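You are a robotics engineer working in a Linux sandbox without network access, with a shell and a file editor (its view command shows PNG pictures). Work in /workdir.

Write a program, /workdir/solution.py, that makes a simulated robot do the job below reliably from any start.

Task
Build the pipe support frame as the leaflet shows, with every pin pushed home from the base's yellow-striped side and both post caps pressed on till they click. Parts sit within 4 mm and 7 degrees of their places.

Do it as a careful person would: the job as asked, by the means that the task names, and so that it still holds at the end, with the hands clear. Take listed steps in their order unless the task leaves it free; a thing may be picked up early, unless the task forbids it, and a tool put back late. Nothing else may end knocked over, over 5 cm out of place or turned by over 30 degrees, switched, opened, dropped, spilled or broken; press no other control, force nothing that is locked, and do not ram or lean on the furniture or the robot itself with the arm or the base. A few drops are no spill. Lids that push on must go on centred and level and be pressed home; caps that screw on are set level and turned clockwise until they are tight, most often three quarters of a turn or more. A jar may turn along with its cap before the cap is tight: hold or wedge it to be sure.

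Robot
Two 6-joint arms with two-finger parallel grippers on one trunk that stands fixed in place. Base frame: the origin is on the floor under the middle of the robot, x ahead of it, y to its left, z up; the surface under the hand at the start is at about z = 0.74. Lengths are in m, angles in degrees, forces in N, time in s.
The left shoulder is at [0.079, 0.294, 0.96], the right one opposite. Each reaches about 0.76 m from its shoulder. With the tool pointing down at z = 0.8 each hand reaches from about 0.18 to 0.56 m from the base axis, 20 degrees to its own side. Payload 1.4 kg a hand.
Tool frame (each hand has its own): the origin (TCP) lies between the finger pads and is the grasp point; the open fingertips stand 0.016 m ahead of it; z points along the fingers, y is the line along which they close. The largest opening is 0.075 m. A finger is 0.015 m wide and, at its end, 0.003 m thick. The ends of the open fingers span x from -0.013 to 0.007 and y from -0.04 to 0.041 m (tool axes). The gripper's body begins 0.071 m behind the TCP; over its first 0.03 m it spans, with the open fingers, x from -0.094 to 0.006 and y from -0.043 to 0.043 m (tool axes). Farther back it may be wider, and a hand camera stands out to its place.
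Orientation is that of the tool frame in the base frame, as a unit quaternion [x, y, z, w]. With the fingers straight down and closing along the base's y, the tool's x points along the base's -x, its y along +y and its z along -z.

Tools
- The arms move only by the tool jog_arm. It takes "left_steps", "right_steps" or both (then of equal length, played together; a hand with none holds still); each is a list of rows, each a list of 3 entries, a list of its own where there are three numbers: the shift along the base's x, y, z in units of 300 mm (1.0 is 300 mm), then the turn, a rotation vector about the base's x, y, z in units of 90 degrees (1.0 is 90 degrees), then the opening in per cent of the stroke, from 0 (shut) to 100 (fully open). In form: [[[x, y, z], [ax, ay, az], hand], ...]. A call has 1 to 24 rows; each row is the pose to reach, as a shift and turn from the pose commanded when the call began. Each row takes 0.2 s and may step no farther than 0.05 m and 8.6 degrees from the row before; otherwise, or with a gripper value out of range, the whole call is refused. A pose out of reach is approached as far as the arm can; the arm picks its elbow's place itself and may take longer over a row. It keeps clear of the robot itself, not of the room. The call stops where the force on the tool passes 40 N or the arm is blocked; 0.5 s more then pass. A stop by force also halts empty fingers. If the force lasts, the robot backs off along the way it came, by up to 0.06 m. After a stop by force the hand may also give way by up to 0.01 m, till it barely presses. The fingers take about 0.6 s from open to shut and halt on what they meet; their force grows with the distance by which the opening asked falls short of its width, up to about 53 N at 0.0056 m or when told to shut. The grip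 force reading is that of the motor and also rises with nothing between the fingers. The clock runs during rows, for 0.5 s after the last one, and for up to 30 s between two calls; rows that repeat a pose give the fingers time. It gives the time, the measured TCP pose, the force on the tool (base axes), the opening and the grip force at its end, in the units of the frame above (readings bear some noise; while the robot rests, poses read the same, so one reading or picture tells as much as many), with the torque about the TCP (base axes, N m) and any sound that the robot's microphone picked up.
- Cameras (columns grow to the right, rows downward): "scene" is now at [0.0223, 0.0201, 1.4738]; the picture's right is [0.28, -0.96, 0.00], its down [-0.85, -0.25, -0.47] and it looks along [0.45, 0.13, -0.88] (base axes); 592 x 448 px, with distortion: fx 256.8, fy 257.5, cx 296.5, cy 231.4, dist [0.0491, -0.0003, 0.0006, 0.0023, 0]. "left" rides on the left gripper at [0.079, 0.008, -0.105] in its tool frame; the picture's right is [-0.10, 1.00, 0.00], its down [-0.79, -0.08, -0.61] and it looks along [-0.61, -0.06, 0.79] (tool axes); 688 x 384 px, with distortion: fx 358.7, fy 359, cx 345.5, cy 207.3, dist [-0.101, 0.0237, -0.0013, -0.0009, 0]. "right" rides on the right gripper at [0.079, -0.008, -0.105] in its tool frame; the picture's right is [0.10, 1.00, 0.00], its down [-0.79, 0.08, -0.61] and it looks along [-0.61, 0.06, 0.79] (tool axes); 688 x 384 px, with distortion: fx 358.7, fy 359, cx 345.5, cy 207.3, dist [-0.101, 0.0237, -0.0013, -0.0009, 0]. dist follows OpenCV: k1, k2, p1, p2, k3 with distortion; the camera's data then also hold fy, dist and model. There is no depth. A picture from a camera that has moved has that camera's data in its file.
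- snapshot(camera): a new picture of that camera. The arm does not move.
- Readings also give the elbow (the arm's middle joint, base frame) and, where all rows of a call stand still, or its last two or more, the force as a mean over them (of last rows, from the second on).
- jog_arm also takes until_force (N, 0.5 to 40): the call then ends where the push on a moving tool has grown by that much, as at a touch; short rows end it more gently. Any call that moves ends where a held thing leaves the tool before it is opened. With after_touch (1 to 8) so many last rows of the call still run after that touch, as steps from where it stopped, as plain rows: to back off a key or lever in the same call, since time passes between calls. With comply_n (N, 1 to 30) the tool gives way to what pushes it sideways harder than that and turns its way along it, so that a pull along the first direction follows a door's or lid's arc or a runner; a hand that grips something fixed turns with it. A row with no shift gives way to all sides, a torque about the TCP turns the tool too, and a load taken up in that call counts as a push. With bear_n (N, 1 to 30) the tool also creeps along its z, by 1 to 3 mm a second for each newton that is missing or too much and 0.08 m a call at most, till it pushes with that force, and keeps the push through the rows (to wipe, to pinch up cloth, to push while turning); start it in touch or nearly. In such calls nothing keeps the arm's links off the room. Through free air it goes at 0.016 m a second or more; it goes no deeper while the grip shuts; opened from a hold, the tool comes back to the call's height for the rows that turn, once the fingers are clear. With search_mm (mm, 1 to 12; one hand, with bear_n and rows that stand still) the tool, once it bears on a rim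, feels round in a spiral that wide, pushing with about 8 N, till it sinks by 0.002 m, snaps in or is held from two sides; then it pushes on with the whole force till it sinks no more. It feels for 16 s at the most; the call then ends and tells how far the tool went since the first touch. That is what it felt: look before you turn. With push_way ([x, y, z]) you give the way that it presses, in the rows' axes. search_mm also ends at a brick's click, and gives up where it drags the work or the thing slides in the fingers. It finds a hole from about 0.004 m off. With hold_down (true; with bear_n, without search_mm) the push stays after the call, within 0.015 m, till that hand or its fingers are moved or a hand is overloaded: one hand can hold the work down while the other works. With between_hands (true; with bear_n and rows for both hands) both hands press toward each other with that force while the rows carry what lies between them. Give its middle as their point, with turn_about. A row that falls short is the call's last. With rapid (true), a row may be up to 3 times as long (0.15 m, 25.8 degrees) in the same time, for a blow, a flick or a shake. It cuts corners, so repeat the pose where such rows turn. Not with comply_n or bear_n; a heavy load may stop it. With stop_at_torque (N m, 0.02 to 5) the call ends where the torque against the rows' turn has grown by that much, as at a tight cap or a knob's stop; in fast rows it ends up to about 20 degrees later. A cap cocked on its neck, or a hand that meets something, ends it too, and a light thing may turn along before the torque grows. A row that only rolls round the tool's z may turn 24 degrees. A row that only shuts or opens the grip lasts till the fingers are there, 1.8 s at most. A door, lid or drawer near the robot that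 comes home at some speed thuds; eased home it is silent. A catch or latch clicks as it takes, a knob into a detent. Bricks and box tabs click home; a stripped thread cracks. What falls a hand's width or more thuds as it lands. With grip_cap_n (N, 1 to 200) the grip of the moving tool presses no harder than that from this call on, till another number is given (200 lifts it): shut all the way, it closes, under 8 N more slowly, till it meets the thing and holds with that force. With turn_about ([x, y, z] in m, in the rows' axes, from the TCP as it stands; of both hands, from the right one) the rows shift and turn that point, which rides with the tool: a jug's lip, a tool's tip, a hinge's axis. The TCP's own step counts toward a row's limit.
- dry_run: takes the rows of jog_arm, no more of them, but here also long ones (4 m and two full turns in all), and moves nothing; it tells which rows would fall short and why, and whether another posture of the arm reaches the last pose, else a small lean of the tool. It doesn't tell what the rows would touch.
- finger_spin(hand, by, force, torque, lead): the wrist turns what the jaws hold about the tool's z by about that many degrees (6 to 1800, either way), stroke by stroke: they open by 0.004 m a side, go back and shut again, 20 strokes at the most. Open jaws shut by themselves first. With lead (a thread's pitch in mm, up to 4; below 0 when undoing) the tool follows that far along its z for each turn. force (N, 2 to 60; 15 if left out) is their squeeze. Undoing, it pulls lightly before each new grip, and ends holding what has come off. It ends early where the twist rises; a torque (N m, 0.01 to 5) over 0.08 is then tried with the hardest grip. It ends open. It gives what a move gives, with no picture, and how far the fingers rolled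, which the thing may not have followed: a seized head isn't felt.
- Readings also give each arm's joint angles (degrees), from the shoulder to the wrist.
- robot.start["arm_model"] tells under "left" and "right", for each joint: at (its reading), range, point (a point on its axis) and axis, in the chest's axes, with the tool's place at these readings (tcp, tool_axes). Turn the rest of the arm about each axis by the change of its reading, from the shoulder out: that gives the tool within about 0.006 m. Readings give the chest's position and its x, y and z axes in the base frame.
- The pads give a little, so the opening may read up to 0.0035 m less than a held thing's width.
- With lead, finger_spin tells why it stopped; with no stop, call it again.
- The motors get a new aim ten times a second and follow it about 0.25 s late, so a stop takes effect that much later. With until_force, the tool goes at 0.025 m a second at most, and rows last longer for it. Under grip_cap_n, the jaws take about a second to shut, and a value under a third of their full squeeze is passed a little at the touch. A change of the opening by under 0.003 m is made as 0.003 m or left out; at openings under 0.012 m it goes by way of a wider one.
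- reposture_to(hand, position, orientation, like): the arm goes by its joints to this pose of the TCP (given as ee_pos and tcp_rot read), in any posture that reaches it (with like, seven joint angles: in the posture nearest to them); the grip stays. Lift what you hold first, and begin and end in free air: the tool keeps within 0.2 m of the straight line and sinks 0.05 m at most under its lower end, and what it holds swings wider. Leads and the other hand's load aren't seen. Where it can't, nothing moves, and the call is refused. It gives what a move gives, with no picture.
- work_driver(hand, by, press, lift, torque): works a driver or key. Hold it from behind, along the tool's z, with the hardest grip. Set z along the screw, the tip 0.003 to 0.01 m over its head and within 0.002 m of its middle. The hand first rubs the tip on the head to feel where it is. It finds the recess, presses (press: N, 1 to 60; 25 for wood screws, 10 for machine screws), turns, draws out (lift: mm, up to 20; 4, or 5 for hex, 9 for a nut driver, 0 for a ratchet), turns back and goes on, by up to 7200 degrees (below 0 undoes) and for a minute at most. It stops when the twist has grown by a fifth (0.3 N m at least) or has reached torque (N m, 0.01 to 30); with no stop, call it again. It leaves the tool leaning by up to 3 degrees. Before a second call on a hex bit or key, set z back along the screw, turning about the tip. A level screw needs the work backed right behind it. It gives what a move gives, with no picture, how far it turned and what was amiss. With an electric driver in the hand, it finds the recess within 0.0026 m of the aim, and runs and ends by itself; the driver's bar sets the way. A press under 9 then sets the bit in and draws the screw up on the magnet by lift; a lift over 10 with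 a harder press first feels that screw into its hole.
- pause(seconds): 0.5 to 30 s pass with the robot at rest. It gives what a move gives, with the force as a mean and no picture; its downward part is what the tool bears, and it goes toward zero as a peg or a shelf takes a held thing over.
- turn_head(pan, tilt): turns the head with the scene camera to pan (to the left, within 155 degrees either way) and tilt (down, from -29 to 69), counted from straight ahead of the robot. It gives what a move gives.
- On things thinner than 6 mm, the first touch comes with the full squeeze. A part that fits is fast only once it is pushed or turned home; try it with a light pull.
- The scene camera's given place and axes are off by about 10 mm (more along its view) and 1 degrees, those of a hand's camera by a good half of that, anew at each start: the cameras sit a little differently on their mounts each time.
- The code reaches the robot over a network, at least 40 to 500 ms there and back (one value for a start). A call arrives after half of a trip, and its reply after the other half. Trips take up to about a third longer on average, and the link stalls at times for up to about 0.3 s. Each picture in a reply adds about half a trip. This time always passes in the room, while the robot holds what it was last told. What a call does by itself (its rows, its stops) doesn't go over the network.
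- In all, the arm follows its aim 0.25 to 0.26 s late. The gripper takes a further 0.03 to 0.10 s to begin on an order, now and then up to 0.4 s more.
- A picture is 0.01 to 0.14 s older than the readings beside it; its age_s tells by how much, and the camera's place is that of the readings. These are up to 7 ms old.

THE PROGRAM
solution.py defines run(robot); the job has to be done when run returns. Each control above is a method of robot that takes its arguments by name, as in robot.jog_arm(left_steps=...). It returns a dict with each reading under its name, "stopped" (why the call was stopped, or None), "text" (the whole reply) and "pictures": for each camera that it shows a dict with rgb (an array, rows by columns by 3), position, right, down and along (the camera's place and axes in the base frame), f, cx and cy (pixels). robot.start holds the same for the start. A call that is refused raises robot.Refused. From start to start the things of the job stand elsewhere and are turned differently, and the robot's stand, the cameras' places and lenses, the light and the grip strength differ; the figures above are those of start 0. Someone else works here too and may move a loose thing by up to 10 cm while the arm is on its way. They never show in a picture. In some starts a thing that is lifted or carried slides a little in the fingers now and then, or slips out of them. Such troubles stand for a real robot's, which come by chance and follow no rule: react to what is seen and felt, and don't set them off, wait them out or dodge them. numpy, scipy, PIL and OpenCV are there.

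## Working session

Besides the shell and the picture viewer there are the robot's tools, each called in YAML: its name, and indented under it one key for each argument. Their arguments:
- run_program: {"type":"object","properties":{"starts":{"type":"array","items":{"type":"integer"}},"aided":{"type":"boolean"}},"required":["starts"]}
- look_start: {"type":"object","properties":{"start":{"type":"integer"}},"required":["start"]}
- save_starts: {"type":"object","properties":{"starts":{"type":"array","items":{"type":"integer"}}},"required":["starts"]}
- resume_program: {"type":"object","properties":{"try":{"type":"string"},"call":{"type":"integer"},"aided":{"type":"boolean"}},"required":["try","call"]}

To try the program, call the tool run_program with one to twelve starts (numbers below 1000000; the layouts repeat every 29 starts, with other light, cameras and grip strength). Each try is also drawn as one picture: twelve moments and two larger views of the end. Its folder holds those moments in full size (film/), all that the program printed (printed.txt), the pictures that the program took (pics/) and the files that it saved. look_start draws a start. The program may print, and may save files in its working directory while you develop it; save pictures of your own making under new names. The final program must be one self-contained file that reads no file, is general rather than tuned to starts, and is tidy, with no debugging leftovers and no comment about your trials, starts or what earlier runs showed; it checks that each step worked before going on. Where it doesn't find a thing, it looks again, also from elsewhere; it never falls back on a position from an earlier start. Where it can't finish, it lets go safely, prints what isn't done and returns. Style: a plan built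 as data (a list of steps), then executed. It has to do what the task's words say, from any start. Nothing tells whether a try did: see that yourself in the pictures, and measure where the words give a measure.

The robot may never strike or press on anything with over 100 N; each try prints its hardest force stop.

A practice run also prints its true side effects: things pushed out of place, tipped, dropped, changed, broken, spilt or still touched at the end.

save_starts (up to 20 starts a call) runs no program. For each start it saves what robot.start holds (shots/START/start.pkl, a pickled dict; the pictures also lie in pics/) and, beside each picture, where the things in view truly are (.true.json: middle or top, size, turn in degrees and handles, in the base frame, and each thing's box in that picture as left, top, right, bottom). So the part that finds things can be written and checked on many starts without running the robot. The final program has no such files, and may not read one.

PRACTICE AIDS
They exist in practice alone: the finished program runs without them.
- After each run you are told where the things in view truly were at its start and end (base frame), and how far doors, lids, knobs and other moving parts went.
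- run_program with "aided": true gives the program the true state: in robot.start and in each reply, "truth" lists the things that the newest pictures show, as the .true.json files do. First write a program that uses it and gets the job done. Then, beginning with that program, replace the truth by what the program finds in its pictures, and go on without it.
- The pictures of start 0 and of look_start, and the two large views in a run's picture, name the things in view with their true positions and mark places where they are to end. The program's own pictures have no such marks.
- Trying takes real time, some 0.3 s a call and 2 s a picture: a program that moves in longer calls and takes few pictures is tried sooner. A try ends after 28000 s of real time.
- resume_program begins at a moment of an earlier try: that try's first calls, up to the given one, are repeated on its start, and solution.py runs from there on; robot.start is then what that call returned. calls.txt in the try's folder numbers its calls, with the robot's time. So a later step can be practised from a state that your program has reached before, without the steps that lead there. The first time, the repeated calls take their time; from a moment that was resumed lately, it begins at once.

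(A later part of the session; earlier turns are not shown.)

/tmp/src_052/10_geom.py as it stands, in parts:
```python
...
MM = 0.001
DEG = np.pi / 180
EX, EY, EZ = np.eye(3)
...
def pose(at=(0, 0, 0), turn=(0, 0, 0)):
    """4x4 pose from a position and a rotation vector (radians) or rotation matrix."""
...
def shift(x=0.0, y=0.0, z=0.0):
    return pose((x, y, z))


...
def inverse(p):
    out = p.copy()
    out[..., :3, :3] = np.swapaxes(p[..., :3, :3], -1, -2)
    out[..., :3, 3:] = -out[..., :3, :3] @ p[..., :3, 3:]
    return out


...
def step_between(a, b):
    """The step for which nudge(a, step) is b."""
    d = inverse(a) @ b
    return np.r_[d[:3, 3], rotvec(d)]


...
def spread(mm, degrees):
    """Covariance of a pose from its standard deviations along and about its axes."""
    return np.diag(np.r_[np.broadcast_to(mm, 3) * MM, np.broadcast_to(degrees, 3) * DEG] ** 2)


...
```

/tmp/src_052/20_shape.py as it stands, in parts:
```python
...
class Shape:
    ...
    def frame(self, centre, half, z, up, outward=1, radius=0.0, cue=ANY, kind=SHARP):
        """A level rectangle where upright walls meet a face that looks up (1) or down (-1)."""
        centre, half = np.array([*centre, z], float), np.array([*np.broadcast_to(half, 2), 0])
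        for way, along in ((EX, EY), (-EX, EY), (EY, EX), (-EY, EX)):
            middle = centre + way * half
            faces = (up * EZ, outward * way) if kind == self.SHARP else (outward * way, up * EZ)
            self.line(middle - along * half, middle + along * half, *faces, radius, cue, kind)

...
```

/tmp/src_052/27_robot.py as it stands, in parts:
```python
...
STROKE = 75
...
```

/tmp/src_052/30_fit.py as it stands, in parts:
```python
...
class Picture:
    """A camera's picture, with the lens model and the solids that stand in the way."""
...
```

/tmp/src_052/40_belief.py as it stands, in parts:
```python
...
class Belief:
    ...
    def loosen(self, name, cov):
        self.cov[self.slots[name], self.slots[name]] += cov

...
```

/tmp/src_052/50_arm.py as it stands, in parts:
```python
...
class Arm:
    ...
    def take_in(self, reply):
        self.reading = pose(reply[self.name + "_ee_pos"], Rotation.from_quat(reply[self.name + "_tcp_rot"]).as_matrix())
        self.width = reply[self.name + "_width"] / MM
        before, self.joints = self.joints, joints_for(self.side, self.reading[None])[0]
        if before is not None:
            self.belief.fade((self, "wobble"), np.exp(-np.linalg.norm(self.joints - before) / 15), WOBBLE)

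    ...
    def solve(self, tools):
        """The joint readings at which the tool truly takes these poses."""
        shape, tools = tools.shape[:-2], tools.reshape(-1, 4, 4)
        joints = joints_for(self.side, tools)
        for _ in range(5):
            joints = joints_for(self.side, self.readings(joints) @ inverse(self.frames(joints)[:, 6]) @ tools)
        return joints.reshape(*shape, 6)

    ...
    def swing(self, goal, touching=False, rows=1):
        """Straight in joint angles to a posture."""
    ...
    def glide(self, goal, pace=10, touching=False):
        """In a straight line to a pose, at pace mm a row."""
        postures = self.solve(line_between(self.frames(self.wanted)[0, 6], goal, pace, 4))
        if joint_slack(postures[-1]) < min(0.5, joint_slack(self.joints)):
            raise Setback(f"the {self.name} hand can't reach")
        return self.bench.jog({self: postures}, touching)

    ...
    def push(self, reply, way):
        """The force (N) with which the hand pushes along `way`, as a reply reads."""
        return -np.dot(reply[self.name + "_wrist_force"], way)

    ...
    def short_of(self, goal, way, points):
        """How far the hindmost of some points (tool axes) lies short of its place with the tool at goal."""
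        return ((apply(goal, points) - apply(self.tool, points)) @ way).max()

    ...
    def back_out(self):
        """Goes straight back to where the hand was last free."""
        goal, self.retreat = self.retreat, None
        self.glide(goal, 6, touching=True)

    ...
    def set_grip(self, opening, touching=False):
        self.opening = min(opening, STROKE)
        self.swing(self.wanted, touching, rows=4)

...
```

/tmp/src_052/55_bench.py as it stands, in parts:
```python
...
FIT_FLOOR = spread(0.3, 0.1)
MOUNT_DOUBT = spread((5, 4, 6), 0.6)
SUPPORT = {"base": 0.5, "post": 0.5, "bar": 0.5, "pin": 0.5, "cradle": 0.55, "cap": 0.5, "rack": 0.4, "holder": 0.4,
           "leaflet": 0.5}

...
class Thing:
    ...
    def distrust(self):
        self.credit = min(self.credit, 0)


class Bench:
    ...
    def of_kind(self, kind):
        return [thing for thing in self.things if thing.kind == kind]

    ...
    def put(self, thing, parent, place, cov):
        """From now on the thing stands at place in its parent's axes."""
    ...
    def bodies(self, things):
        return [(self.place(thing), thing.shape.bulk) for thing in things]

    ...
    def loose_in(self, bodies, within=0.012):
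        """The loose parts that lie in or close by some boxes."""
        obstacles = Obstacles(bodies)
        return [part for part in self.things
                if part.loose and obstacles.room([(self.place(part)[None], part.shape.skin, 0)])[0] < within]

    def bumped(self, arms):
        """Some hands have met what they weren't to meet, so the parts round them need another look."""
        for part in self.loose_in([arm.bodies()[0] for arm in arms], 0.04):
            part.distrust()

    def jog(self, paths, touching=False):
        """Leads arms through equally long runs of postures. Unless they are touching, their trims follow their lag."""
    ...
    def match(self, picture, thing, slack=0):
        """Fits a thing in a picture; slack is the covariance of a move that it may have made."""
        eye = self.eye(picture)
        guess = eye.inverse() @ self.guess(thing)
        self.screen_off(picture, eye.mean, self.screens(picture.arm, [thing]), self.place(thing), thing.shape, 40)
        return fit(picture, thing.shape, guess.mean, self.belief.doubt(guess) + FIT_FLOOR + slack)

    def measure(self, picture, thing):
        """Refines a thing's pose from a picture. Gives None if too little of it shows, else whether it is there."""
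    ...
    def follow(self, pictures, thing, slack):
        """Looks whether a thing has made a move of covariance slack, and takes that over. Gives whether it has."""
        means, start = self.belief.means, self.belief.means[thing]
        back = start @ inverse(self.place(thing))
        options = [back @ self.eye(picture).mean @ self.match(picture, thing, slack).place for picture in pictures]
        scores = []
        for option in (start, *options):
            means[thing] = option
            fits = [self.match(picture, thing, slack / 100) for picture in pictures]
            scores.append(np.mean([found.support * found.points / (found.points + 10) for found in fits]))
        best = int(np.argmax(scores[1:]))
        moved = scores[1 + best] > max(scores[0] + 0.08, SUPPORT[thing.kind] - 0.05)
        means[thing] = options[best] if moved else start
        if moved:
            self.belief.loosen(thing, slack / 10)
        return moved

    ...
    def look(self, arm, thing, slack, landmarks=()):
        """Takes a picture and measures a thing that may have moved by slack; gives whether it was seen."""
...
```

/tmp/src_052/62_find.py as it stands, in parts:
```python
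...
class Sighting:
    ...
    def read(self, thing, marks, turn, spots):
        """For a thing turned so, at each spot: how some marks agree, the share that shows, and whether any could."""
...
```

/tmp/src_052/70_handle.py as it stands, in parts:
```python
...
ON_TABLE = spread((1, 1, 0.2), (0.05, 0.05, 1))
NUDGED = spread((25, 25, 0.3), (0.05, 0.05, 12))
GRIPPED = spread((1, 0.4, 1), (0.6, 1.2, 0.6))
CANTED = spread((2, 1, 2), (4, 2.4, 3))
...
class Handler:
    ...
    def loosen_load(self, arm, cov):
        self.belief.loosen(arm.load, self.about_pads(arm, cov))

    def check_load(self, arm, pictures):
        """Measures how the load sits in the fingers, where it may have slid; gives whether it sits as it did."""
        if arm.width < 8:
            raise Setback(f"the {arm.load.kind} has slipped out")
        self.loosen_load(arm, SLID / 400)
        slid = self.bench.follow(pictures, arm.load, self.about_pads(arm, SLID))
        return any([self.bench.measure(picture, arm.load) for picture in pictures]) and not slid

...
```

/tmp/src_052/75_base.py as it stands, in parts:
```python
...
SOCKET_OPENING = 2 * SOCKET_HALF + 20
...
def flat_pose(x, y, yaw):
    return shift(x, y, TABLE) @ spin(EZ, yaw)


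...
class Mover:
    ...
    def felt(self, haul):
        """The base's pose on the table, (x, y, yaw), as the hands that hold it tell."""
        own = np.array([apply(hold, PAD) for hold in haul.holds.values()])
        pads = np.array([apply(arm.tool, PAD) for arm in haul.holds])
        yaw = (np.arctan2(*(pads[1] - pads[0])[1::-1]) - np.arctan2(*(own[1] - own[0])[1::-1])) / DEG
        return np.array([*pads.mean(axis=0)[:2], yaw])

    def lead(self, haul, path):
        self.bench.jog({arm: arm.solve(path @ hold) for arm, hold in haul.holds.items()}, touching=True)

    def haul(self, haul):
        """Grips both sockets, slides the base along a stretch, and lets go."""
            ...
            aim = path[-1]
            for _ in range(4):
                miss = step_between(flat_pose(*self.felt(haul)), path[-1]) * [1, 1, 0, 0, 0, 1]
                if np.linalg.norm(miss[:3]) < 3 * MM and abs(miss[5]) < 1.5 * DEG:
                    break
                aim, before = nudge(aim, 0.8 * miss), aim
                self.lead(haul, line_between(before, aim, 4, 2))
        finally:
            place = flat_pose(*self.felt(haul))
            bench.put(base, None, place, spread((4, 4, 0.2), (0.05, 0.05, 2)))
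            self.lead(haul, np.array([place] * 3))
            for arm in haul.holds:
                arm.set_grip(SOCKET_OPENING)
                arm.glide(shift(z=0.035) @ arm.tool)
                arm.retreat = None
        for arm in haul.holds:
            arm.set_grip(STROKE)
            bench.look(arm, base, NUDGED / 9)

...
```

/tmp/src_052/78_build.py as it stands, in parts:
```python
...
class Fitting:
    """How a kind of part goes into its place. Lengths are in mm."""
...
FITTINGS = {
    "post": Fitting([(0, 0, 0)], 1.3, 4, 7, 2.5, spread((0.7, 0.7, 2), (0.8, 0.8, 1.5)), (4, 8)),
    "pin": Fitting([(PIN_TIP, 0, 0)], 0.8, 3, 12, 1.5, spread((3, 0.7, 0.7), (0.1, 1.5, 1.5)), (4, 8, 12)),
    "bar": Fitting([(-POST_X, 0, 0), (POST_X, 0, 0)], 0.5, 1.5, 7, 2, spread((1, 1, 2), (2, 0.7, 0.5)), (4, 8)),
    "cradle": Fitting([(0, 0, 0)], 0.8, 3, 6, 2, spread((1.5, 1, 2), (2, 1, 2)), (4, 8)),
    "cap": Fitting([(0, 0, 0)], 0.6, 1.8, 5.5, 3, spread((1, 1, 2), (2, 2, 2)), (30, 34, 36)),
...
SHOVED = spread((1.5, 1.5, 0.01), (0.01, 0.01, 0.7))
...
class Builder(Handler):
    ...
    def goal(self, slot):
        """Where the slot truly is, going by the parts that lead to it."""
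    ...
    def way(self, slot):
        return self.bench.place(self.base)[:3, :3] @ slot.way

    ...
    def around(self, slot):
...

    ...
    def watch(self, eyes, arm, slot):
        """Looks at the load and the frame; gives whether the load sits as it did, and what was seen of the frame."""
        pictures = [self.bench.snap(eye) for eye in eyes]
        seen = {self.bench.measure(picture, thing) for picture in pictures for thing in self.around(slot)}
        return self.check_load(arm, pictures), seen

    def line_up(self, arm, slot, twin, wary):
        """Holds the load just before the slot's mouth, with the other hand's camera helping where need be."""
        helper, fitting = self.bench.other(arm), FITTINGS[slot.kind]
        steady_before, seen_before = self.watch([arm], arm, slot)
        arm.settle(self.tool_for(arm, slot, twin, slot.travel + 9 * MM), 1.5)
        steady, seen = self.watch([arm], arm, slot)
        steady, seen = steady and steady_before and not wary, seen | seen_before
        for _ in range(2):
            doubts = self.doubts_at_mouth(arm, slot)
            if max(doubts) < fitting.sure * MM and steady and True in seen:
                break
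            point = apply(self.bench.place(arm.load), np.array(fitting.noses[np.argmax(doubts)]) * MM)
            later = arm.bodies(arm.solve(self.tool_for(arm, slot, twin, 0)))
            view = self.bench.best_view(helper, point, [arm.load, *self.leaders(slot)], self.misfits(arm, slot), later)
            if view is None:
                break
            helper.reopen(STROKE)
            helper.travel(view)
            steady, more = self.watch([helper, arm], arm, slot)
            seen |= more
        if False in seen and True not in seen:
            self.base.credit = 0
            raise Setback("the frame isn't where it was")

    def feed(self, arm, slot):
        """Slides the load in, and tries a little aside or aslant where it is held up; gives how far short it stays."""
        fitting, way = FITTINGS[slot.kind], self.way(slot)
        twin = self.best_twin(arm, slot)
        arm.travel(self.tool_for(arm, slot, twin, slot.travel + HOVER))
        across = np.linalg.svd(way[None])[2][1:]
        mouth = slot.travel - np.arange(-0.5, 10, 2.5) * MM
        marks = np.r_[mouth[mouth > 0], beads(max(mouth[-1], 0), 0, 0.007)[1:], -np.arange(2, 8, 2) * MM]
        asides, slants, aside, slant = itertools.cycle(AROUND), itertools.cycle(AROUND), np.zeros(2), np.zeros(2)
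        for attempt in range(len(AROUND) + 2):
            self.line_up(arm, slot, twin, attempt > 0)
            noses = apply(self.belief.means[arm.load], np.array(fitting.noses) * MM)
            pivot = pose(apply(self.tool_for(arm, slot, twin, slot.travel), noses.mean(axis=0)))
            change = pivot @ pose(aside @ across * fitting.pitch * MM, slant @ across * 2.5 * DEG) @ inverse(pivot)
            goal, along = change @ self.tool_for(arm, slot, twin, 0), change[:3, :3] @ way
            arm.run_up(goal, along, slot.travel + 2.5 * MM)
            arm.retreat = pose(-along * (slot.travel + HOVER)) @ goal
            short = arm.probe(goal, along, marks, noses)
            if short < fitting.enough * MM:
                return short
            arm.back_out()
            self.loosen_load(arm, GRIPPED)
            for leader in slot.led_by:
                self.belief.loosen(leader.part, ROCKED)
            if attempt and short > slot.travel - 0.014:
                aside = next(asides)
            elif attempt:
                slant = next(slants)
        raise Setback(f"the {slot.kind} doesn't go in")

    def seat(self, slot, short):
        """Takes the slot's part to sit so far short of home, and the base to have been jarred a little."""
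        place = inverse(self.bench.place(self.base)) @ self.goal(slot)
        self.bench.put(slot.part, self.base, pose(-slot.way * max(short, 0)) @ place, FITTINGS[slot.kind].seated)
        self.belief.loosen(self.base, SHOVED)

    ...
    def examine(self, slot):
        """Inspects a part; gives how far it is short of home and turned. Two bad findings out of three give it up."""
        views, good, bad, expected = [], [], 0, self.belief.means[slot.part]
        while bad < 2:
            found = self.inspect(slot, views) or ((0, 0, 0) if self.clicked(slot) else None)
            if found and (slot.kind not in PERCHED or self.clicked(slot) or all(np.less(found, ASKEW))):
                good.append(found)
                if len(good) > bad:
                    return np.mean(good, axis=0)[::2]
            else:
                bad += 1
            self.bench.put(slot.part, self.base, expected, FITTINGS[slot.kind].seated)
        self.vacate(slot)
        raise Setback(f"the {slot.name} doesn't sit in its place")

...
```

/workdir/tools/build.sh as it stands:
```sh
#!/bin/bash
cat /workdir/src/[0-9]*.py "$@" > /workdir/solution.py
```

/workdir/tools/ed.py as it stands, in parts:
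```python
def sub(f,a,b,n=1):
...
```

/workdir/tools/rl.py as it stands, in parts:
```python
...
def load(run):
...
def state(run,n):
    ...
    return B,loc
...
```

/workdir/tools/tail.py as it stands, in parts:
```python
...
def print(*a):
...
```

```bash
cd /workdir; cat tools/ed.py; tools/py - <<'E'
import sys; sys.path.insert(0,'tools')
from ed import sub
# ---- bench
sub('src/55_bench.py','''MOUNT_DOUBT = spread((5, 4, 6), 0.6)
''','''MOUNT_DOUBT = spread((5, 4, 6), 0.6)
NUDGED = spread((25, 25, 0.3), (0.05, 0.05, 12))
''')
sub('src/70_handle.py','''NUDGED = spread((25, 25, 0.3), (0.05, 0.05, 12))
''','')
sub('src/55_bench.py','''        """Some hands have met what they weren't to meet, so the parts round them need another look."""
        for part in self.loose_in([arm.bodies()[0] for arm in arms], 0.04):
            part.distrust()
''','''        """Some hands have met what they weren't to meet, which may have shifted the base or the parts round them."""
        for part in self.loose_in([arm.bodies()[0] for arm in arms], 0.04):
            part.distrust()
        for base in self.of_kind("base"):
            self.belief.loosen(base, NUDGED / 25)
''')
sub('src/55_bench.py','''            fits = [self.match(picture, thing, slack / 100) for picture in pictures]
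            scores.append(np.mean([found.support * found.points / (found.points + 10) for found in fits]))
''','''            fits = [self.match(picture, thing, 0 if option is start else slack / 100) for picture in pictures]
            scores.append(np.mean([found.worth * found.points / (found.points + 10) for found in fits]))
''')
# ---- base
sub('src/75_base.py','''        self.bench.jog({arm: arm.solve(path @ hold) for arm, hold in haul.holds.items()}, touching=True)
''','''        """Leads both hands along the base's path. One that comes to bear down on it, and so brakes it, is raised."""
        reply = self.bench.jog({arm: arm.solve(path @ hold) for arm, hold in haul.holds.items()}, touching=True)
        for arm, hold in haul.holds.items():
            haul.holds[arm] = shift(z=0.5 * MM * max(arm.push(reply, -EZ), 0)) @ hold
''')
sub('src/75_base.py','''            place = flat_pose(*self.felt(haul))
            bench.put(base, None, place, spread((4, 4, 0.2), (0.05, 0.05, 2)))
            self.lead(haul, np.array([place] * 3))
            for arm in haul.holds:
                arm.set_grip(SOCKET_OPENING)
                arm.glide(shift(z=0.035) @ arm.tool)
                arm.retreat = None
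        for arm in haul.holds:
            arm.set_grip(STROKE)
''','''            bench.put(base, None, flat_pose(*self.felt(haul)), spread((4, 4, 0.2), (0.05, 0.05, 2)))
            for arm in haul.holds:
                arm.retreat = shift(z=0.035) @ arm.tool
                arm.swing(arm.joints, touching=True, rows=3)
        for arm in haul.holds:
            arm.set_grip(SOCKET_OPENING)
            arm.back_out()
        for arm in haul.holds:
            arm.set_grip(STROKE)
''')
# ---- build
sub('src/78_build.py','''Fitting([(0, 0, 0)], 1.3, 4, 7, 2.5,''','''Fitting([(0, 0, 0)], 1.3, 4, 20, 2.5,''')
sub('src/78_build.py','''0.5, 1.5, 7, 2,''','''0.5, 1.5, 22, 2,''')
sub('src/78_build.py','''        seen = {self.bench.measure(picture, thing) for picture in pictures for thing in self.around(slot)}
        return self.check_load(arm, pictures), seen
''','''        for _ in range(2):
            seen = {self.bench.measure(picture, thing) for picture in pictures for thing in self.around(slot)}
            if False not in seen:
                break
            self.belief.loosen(self.base, 4 * SHOVED)
        return self.check_load(arm, pictures), seen
''')
sub('src/78_build.py','''        """Holds the load just before the slot's mouth, with the other hand's camera helping where need be."""
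''','''        """Holds the load just before the slot's mouth, with the other hand's camera helping where need be.

        After a miss, that camera has the last word if it alone shows both the load and the frame.
        """
''')
sub('src/78_build.py','''        steady, seen = steady and steady_before and not wary, seen | seen_before
        for _ in range(2):
''','''        steady, seen, eyes = steady and steady_before and not wary, seen | seen_before, [helper, arm]
        if wary and True not in seen:
            self.loosen_load(arm, GRIPPED)
            eyes = [helper]
        for _ in range(2):
''')
sub('src/78_build.py','''self.watch([helper, arm], arm, slot)''','''self.watch(eyes, arm, slot)''')
sub('src/78_build.py','''            arm.back_out()
            self.loosen_load(arm, GRIPPED)
''','''            try:
                arm.back_out()
            except Setback:
                return arm.short_of(goal, along, noses)
            self.loosen_load(arm, GRIPPED)
''')
sub('src/78_build.py','''        """Slides the load in, and tries a little aside or aslant where it is held up; gives how far short it stays."""
''','''        """Slides the load in, and tries a little aside or aslant where it is held up; gives how far short it stays.

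        A load that has jammed and doesn't come back out is left where it is, to be pressed home.
        """
''')
sub('src/78_build.py','''        """Takes the slot's part to sit so far short of home, and the base to have been jarred a little."""
        place = inverse(self.bench.place(self.base)) @ self.goal(slot)
        self.bench.put(slot.part, self.base, pose(-slot.way * max(short, 0)) @ place, FITTINGS[slot.kind].seated)
''','''        """Takes the slot's part to sit up to so far short of home, and the base to have been jarred a little."""
        place = inverse(self.bench.place(self.base)) @ self.goal(slot)
        fall = max(short, 0) / 2 * (slot.way @ -EZ)
        doubt = FITTINGS[slot.kind].seated + spread((0, 0, fall / MM), 0)
        self.bench.put(slot.part, self.base, pose(slot.way * (fall - max(short, 0))) @ place, doubt)
''')
sub('src/78_build.py','''        views, good, bad, expected = [], [], 0, self.belief.means[slot.part]
''','''        views, good, bad, expected = [], [], 0, self.belief.means[slot.part]
        doubt = np.maximum(FITTINGS[slot.kind].seated, np.diag(np.diag(self.belief.doubt(self.belief[slot.part]))))
''')
sub('src/78_build.py','''expected, FITTINGS[slot.kind].seated)''','''expected, doubt)''')
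E
grep -n "def spread" -A8 src/10_geom.py; grep -n "class Slot" -A45 src/25_parts.py; tools/py tools/lint.py
```

```text
def sub(f,a,b,n=1):
    f='/workdir/'+f; s=open(f).read(); assert s.count(a)>=1,(f,a); open(f,'w').write(s.replace(a,b) if n==0 else s.replace(a,b,n))
103:def spread(mm, degrees):
104-    """Covariance of a pose from its standard deviations along and about its axes."""
105-    return np.diag(np.r_[np.broadcast_to(mm, 3) * MM, np.broadcast_to(degrees, 3) * DEG] ** 2)
106-
107-
108-def in_axes(place, cov):
109-    """A covariance given in the axes of a pose's parent, at the pose's origin, turned into its own axes."""
110-    turn = adjoint(inverse(pose(turn=place[:3, :3])))
111-    return turn @ cov @ turn.T
once []
```

```bash
cd /workdir; grep -n "class Slot" -A48 src/*.py | cut -d- -f3- ; cat src/60_grips.py | sed -n 1,130p
```

```text
src/60_grips.py:76:class Slot:
    """A part's place in the base's axes. It slides in by `travel` (m) along `way`, led by the parts in `led_by`."""
    name: str
    kind: str
    place: np.ndarray
    way: np.ndarray
    travel: float
    led_by: tuple = ()
    part: Thing = None


def post_slot(side):
    return Slot(f"{SIDES[side]} post", "post", shift(side * POST_X * MM, 0, PLATE * MM), -EZ, (SOCKET_TOP - PLATE) * MM)


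def pin_slot(post, hole):
    in_socket = PLATE + hole < SOCKET_TOP
    face = SOCKET_HALF if in_socket else POST_HALF
    place = post.place @ shift(0, (-face - PIN_SHOULDER) * MM, hole * MM) @ spin(EZ, 90)
    return Slot(f"pin at {hole} mm in the {post.name}", "pin", place, EY, (PIN_TIP - PIN_SHOULDER) * MM,
                () if in_socket else (post,))


def bar_slot(name, posts, hole):
    place = shift(z=(PLATE + hole + HOLE) * MM)
    return Slot(f"{name} crossbar", "bar", place, -EZ, (POST_LENGTH - hole - HOLE) * MM, posts)


def cradle_slot(bar):
    place = bar.place @ shift(z=(BAR_HEIGHT - CRADLE_LEGS) * MM)
    return Slot(f"cradle on the {bar.name}", "cradle", place, -EZ, CRADLE_LEGS * MM, (bar,))


def cap_slot(post):
    place = post.place @ shift(z=(POST_LENGTH - CAP_PLUG) * MM)
    return Slot(f"cap on the {post.name}", "cap", place, -EZ, CAP_PLUG * MM, (post,))


SIDES = {-1: "left", 1: "right"}


def leaflet_slots():
    """The places in the order in which the leaflet fills them."""
    posts = tuple(post_slot(side) for side in SIDES)
    lower, upper = (bar_slot(name, posts, hole) for name, hole in zip(("lower", "upper"), RINGED_HOLES))
    return [*posts,
            *(pin_slot(post, POST_HOLES[0]) for post in posts),
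            *(pin_slot(post, RINGED_HOLES[0]) for post in posts),
            lower,


# ---------------------------------------------------------------- ways to hold the parts, and their places

PAD = np.array([-1, 0, 6]) * MM
FINGERTIP = np.array([1, 0, 16]) * MM
FINGER_END = np.array([(-4, 0, 16), (7, 0, 16)]) * MM
JAWS = {"y": np.eye(4), "-y": spin(EZ, 180), "x": spin(EZ, 90), "z": spin(EX, 90), "-z": spin(EX, -90)}


class Grips:
    """The ways to hold or push a kind of part: the tool's poses in its axes, its widths there (mm) and their costs.

    Each way comes from a spot (point in mm, axis along which the jaws close, width, cost) and a lean
    about that axis. The twins are the turns that leave the part looking the same.
    """

    def __init__(self, spots, leans, best_lean, twins, contact=PAD):
        ways = [(pose(np.array(point) * MM) @ JAWS[axis] @ tool_turn(0, lean) @ pose(-contact), width,
                 cost + min(((abs(lean) - best_lean) / 50) ** 2, 2))
                for point, axis, width, cost in spots for lean in leans]
        self.holds, self.widths, self.costs = map(np.array, zip(*ways))
        self.twins, self.every = np.array(twins), np.ones(len(ways), bool)


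def turns_about(axis, count):
    return [spin(axis, 360 * i / count) for i in range(count)]


# How far (degrees) the jaws may be off level, and turned off a part's faces, as they close on a part
# that is to be built in, carried aside, or only dragged.
LEVEL = np.array([(0, 0)])
CANTS = np.array([(0, 0), (-9, 0), (9, 0)])
AWKWARD = np.array([sign * np.array(off) for off in ((17, 0), (25, 0), (0, 12), (0, 24)) for sign in (-1, 1)])
ALL_ROUND = range(-170, 181, 10)
GRIPS = {
    "post": Grips([((0, 0, z), "y", 30, cost) for z, cost in ((168, 0), (148, 0), (117, 0.2), (85, 0.5))],
                  ALL_ROUND, 20, turns_about(EZ, 4)),
    "bar": Grips([*(((side * x, 0, 18), "y", 30, (x / 35) ** 2) for side in (-1, 1) for x in (15, 30, 40, 50, 58)),
                  *(((x, 11, 15), "-z", 30, 8 + (x / 35) ** 2) for x in (-35, 0, 35))],
                 (-40, -32, *range(-24, 25, 4), 32, 40), 0,
                 [turn @ flip for turn in turns_about(EZ, 2) for flip in (np.eye(4), shift(z=0.03) @ spin(EX, 180))]),
    "pin": Grips([((-33, 0, 5), "y", 18, 0), ((-36, 0, 5), "y", 18, 0.5), ((-34, 0, 7.5), "y", 18, 1),
                  ((-30, 0, 7.5), "-y", 18, 1)],
                 (-30, -20, -10, 0, 10, *range(20, 51, 5)), 35, turns_about(EX, 36)),
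    "cradle": Grips([((0, 0, 20), "y", 39, 0), ((0, 0, 27), "x", 44, 0.3),
                     ((12, 0, 5), "y", 39, 3), ((-12, 0, 20), "y", 39, 3), ((0, 0, 14), "x", 44, 3),
                     ((0, 15, 5), "x", 44, 4), ((0, -15, 5), "x", 44, 4),
                     *(((x, y, 15), axis, 30, 4) for x, y in ((17, 15), (-17, 15), (17, -15)) for axis in ("z", "-z"))],
                    ALL_ROUND, 10, turns_about(EZ, 2)),
    "cap": Grips([((0, 0, 18), "y", 36, 0), ((14, 0, 7), "y", 36, 3), ((9, 0, 24), "y", 36, 4),
                  ((0, 0, -3.5), "y", PLUG_WIDTH, 6),
                  *(((7, 0, CAP_HEIGHT / 2), axis, CAP_HEIGHT, 4) for axis in ("z", "-z"))],
                 ALL_ROUND, 10, turns_about(EZ, 4)),
}
PUSHES = {
    "post": Grips([((0, 0, POST_LENGTH), "y", 24, 0)], range(-20, 21, 10), 0, turns_about(EZ, 4), FINGERTIP),
    "bar": Grips([((x, 0, BAR_HEIGHT), "y", 12, abs(x) / 10) for x in (-30, -15, 15, 30)],
                 range(-30, 31, 10), 0, turns_about(EZ, 2), FINGERTIP),
    "pin": Grips([((-PIN_TIP - 2, 0, 0), "y", 0, 0)], range(30, 76, 5), 55, turns_about(EX, 36), FINGERTIP),
    "cradle": Grips([((0, 0, 22), "y", 0, 0)], range(-30, 31, 10), 0, turns_about(EZ, 4), FINGERTIP),
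    "cap": Grips([((0, 0, CAP_HEIGHT), "y", 0, 0)], range(-20, 21, 5), 0, turns_about(EZ, 24), FINGERTIP),
}
# How each kind can lie on the table; the first is the one from which it is built in.
RESTS = {
    "post": [np.eye(4), shift(-0.095, 0, 0.015) @ spin(EY, 90)],
    "bar": [np.eye(4), shift(0, 0.015, 0.02) @ spin(EX, 90)],
    "pin": [shift(z=0.0069) @ spin(EY, 5.6)],
    "cradle": [np.eye(4), shift(z=0.03) @ spin(EX, 180), shift(0, 0.015, 0.0195) @ spin(EX, 90),
               shift(0.015, 0, 0.022) @ spin(EY, -90)],
    "cap": [np.eye(4), shift(z=0.023) @ spin(EX, 180), shift(0.012, 0, 0.018) @ spin(EY, -90)],
}


@dataclass(eq=False)
class Slot:
    """A part's place in the base's axes. It slides in by `travel` (m) along `way`, led by the parts in `led_by`."""
    name: str
    kind: str
    place: np.ndarray
    way: np.ndarray
    travel: float
    led_by: tuple = ()
    part: Thing = None


def post_slot(side):
    return Slot(f"{SIDES[side]} post", "post", shift(side * POST_X * MM, 0, PLATE * MM), -EZ, (SOCKET_TOP - PLATE) * MM)


def pin_slot(post, hole):
    in_socket = PLATE + hole < SOCKET_TOP
    face = SOCKET_HALF if in_socket else POST_HALF
    place = post.place @ shift(0, (-face - PIN_SHOULDER) * MM, hole * MM) @ spin(EZ, 90)
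    return Slot(f"pin at {hole} mm in the {post.name}", "pin", place, EY, (PIN_TIP - PIN_SHOULDER) * MM,
                () if in_socket else (post,))


def bar_slot(name, posts, hole):
    place = shift(z=(PLATE + hole + HOLE) * MM)
    return Slot(f"{name} crossbar", "bar", place, -EZ, (POST_LENGTH - hole - HOLE) * MM, posts)


def cradle_slot(bar):
    place = bar.place @ shift(z=(BAR_HEIGHT - CRADLE_LEGS) * MM)
    return Slot(f"cradle on the {bar.name}", "cradle", place, -EZ, CRADLE_LEGS * MM, (bar,))


def cap_slot(post):
    place = post.place @ shift(z=(POST_LENGTH - CAP_PLUG) * MM)
    return Slot(f"cap on the {post.name}", "cap", place, -EZ, CAP_PLUG * MM, (post,))


SIDES = {-1: "left", 1: "right"}


def leaflet_slots():
    """The places in the order in which the leaflet fills them."""
    posts = tuple(post_slot(side) for side in SIDES)
    lower, upper = (bar_slot(name, posts, hole) for name, hole in zip(("lower", "upper"), RINGED_HOLES))
    return [*posts,
            *(pin_slot(post, POST_HOLES[0]) for post in posts),
            *(pin_slot(post, RINGED_HOLES[0]) for post in posts),
            lower,
            cradle_slot(lower),
            *(pin_slot(post, RINGED_HOLES[1]) for post in posts),
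            upper,
            cradle_slot(upper),
            *(cap_slot(post) for post in posts)]
```

```bash
cd /workdir; tools/py - <<'E'
import sys; sys.path.insert(0,'tools')
from ed import sub
sub('src/78_build.py','''0.5, 1.5, 22, 2,''','''0.5, 1.5, 14, 2,''')
sub('src/78_build.py','''            try:
                arm.back_out()
            except Setback:
                return arm.short_of(goal, along, noses)
''','''            at_mouth = short > slot.travel - 0.014
            try:
                arm.back_out()
            except Setback:
                if at_mouth:
                    raise
                return arm.short_of(goal, along, noses)
''')
sub('src/78_build.py','''            if attempt and short > slot.travel - 0.014:''','''            if attempt and at_mouth:''')
sub('src/78_build.py','''        """Takes the slot's part to sit up to so far short of home, and the base to have been jarred a little."""
        place = inverse(self.bench.place(self.base)) @ self.goal(slot)
        fall = max(short, 0) / 2 * (slot.way @ -EZ)
        doubt = FITTINGS[slot.kind].seated + spread((0, 0, fall / MM), 0)
        self.bench.put(slot.part, self.base, pose(slot.way * (fall - max(short, 0))) @ place, doubt)
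''','''        """Takes the slot's part to sit so far short of home, unless it has sunk, and the base to have been jarred."""
        place, short = inverse(self.bench.place(self.base)) @ self.goal(slot), max(short, 0)
        sunk = -slot.way[2] * short / 2
        doubt = FITTINGS[slot.kind].seated + spread((0, 0, sunk / MM), 0)
        self.bench.put(slot.part, self.base, pose(slot.way * (sunk - short)) @ place, doubt)
''')
E
tools/py tools/lint.py; tools/n 052_start415 840 945 | head -60; ls runs/052_start415 runs/052_start421
```

```text
once []
[842]   probe -> short -2.4 side [-0.1 -0.7  0.5]
[842] travel right [0.16, -0.5, 1.0]
[847] travel left [0.412, 0.033, 0.967]
[851]   inspect -> pin at 135 mm in the right post [0.5 0.4 3.3]
[851] mount ======== upper crossbar
[851] take right bar cost 2.9 hold 93 [15.  0. 18.] lean 0 twin 2 cant 1 way 0
[851] travel left [0.16, 0.5, 1.0]
[856] travel right [0.219, -0.27, 0.814]
[868]   pinch right 30.0
[871] set_down bar [0.35, -0.4, 0.74]
[871] travel right [0.364, -0.4, 0.782]
[880]   probe -> short 0.6 side [-0.8  0.8  0. ]
[884] take right bar cost 1.9 hold 15 [-15.   0.  18.] lean 32 twin 0 cant 0 way 2
[884] travel right [0.33, -0.401, 0.813]
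[893]   pinch right 30.0
[896] travel right [0.442, 0.045, 0.977]
[905]   doubts_at_mouth -> [1.04 1.29]
[905] travel left [0.408, 0.209, 1.029]
[908]   doubts_at_mouth -> [0.98 1.03]
[908] travel left [0.396, 0.192, 1.03]
[930]   probe -> short 12.1 side [ 2.   0.5 -0. ]
[931] !! ['stopped in row 8 (right hand): the force on the tool passed its limit at 40 N (the readings are from after the stop); the commanded pose is now the measured on
[932] PRINT fit the upper crossbar: stopped in row 8 (right hand): the force on the tool passed its limit at 40 N (the readings are from after the stop); the commanded po
[932] travel left [0.16, 0.5, 1.0]
[933] set_down bar [0.27, 0.1, 0.74]
[933] travel right [0.27, 0.081, 0.782]
[934] !! ['stopped in row 2 (right hand): the force on the tool passed its limit at 42 N (the readings are from after the stop); the commanded pose is now the measured on
[935] PRINT fit the upper crossbar: stopped in row 2 (right hand): the force on the tool passed its limit at 42 N (the readings are from after the stop); the commanded po
[935] set_down bar [0.27, 0.1, 0.74]
[935] travel right [0.27, 0.081, 0.782]
[936] !! ['stopped in row 3 (right hand): the force on the tool passed its limit at 44 N (the readings are from after the stop); the commanded pose is now the measured on
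[937] PRINT fit the upper crossbar: stopped in row 3 (right hand): the force on the tool passed its limit at 44 N (the readings are from after the stop); the commanded po
[937] set_down bar [0.27, 0.1, 0.74]
[937] travel right [0.27, 0.081, 0.782]
[938] !! ['stopped in row 3 (right hand): the force on the tool passed its limit at 40 N (the readings are from after the stop); the commanded pose is now the measured on
[939] PRINT fit the upper crossbar: stopped in row 3 (right hand): the force on the tool passed its limit at 40 N (the readings are from after the stop); the commanded po
[939] set_down bar [0.27, 0.1, 0.74]
[939] travel right [0.27, 0.081, 0.782]
[940] !! ['stopped in row 3 (right hand): the force on the tool passed its limit at 40 N (the readings are from after the stop); the commanded pose is now the measured on
[941] PRINT fit the upper crossbar: stopped in row 3 (right hand): the force on the tool passed its limit at 40 N (the readings are from after the stop); the commanded po
[941] set_down bar [0.27, 0.1, 0.74]
[941] travel right [0.27, 0.081, 0.782]
[942] !! ['stopped in row 3 (right hand): the force on the tool passed its limit at 40 N (the readings are from after the stop); the commanded pose is now the measured on
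[943] PRINT fit the upper crossbar: stopped in row 3 (right hand): the force on the tool passed its limit at 40 N (the readings are from after the stop); the commanded po
[943] set_down bar [0.27, 0.1, 0.74]
[943] travel right [0.27, 0.081, 0.782]
runs/052_start415:
calls.txt
film
film.png
log.pkl
notes.txt
pics
printed.txt
solution.py
state_1225.pkl
state_1498.pkl
state_231.pkl
state_932.pkl
state_935.pkl
state_937.pkl
state_939.pkl
state_941.pkl
state_943.pkl

runs/052_start421:
calls.txt
film
film.png
log.pkl
notes.txt
pics
printed.txt
solution.py
state_1031.pkl
state_444.pkl
```

```bash
cd /workdir; tools/build.sh; cat > /tmp/f.py <<'E'
exec(open('tools/rl.py').read())
L=load('052_start415'); C=L['calls']
for i in [i for i in range(894,912) if C[i-1][0]=='snapshot']:
    B,loc=state('052_start415',932); bench=B.bench; arm=bench.arms[1]
    r=[c[2] for c in C[:i] if 'left_ee_pos' in c[2]][-1]
    for a in bench.arms: a.take_in(r); a.command=a.joints
    name=C[i-1][1]['camera']; eye={'left':bench.arms[0],'right':bench.arms[1]}[name]
    p=Picture(C[i-1][2]['pictures'][name],eye); before=bench.belief.means[arm.load]
    ok=B.check_load(arm,[p]); s=step_between(before,bench.belief.means[arm.load])
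    print(i,name,ok,np.r_[s[:3]/MM,s[3:]/DEG])
E
tools/py /tmp/f.py
```

```text
896 right True [ 0.  0. -0. -0.  0.  0.]
902 right False [-1.7  0.  -4.9  0.1  3.2 -0.3]
905 right False [-1.7 -0.1 -4.8  0.   3.1 -0.3]
907 left False [-1.3 -0.7 -6.4 -0.1  3.7 -0.4]
908 right False [-1.7 -0.1 -4.8 -0.   3.1 -0.3]
910 left False [-1.8 -0.5 -6.2 -0.2  3.9 -0.3]
911 right False [-1.7 -0.1 -4.8  0.   3.1 -0.3]
```

```bash
cd /workdir; rm -rf /tmp/src_053; cp -r src /tmp/src_053; tools/dv; df -h /workdir | tail -1; du -sh runs
```

```text
/dev/vda        252G   34G   48G  42% /
32G	runs
```

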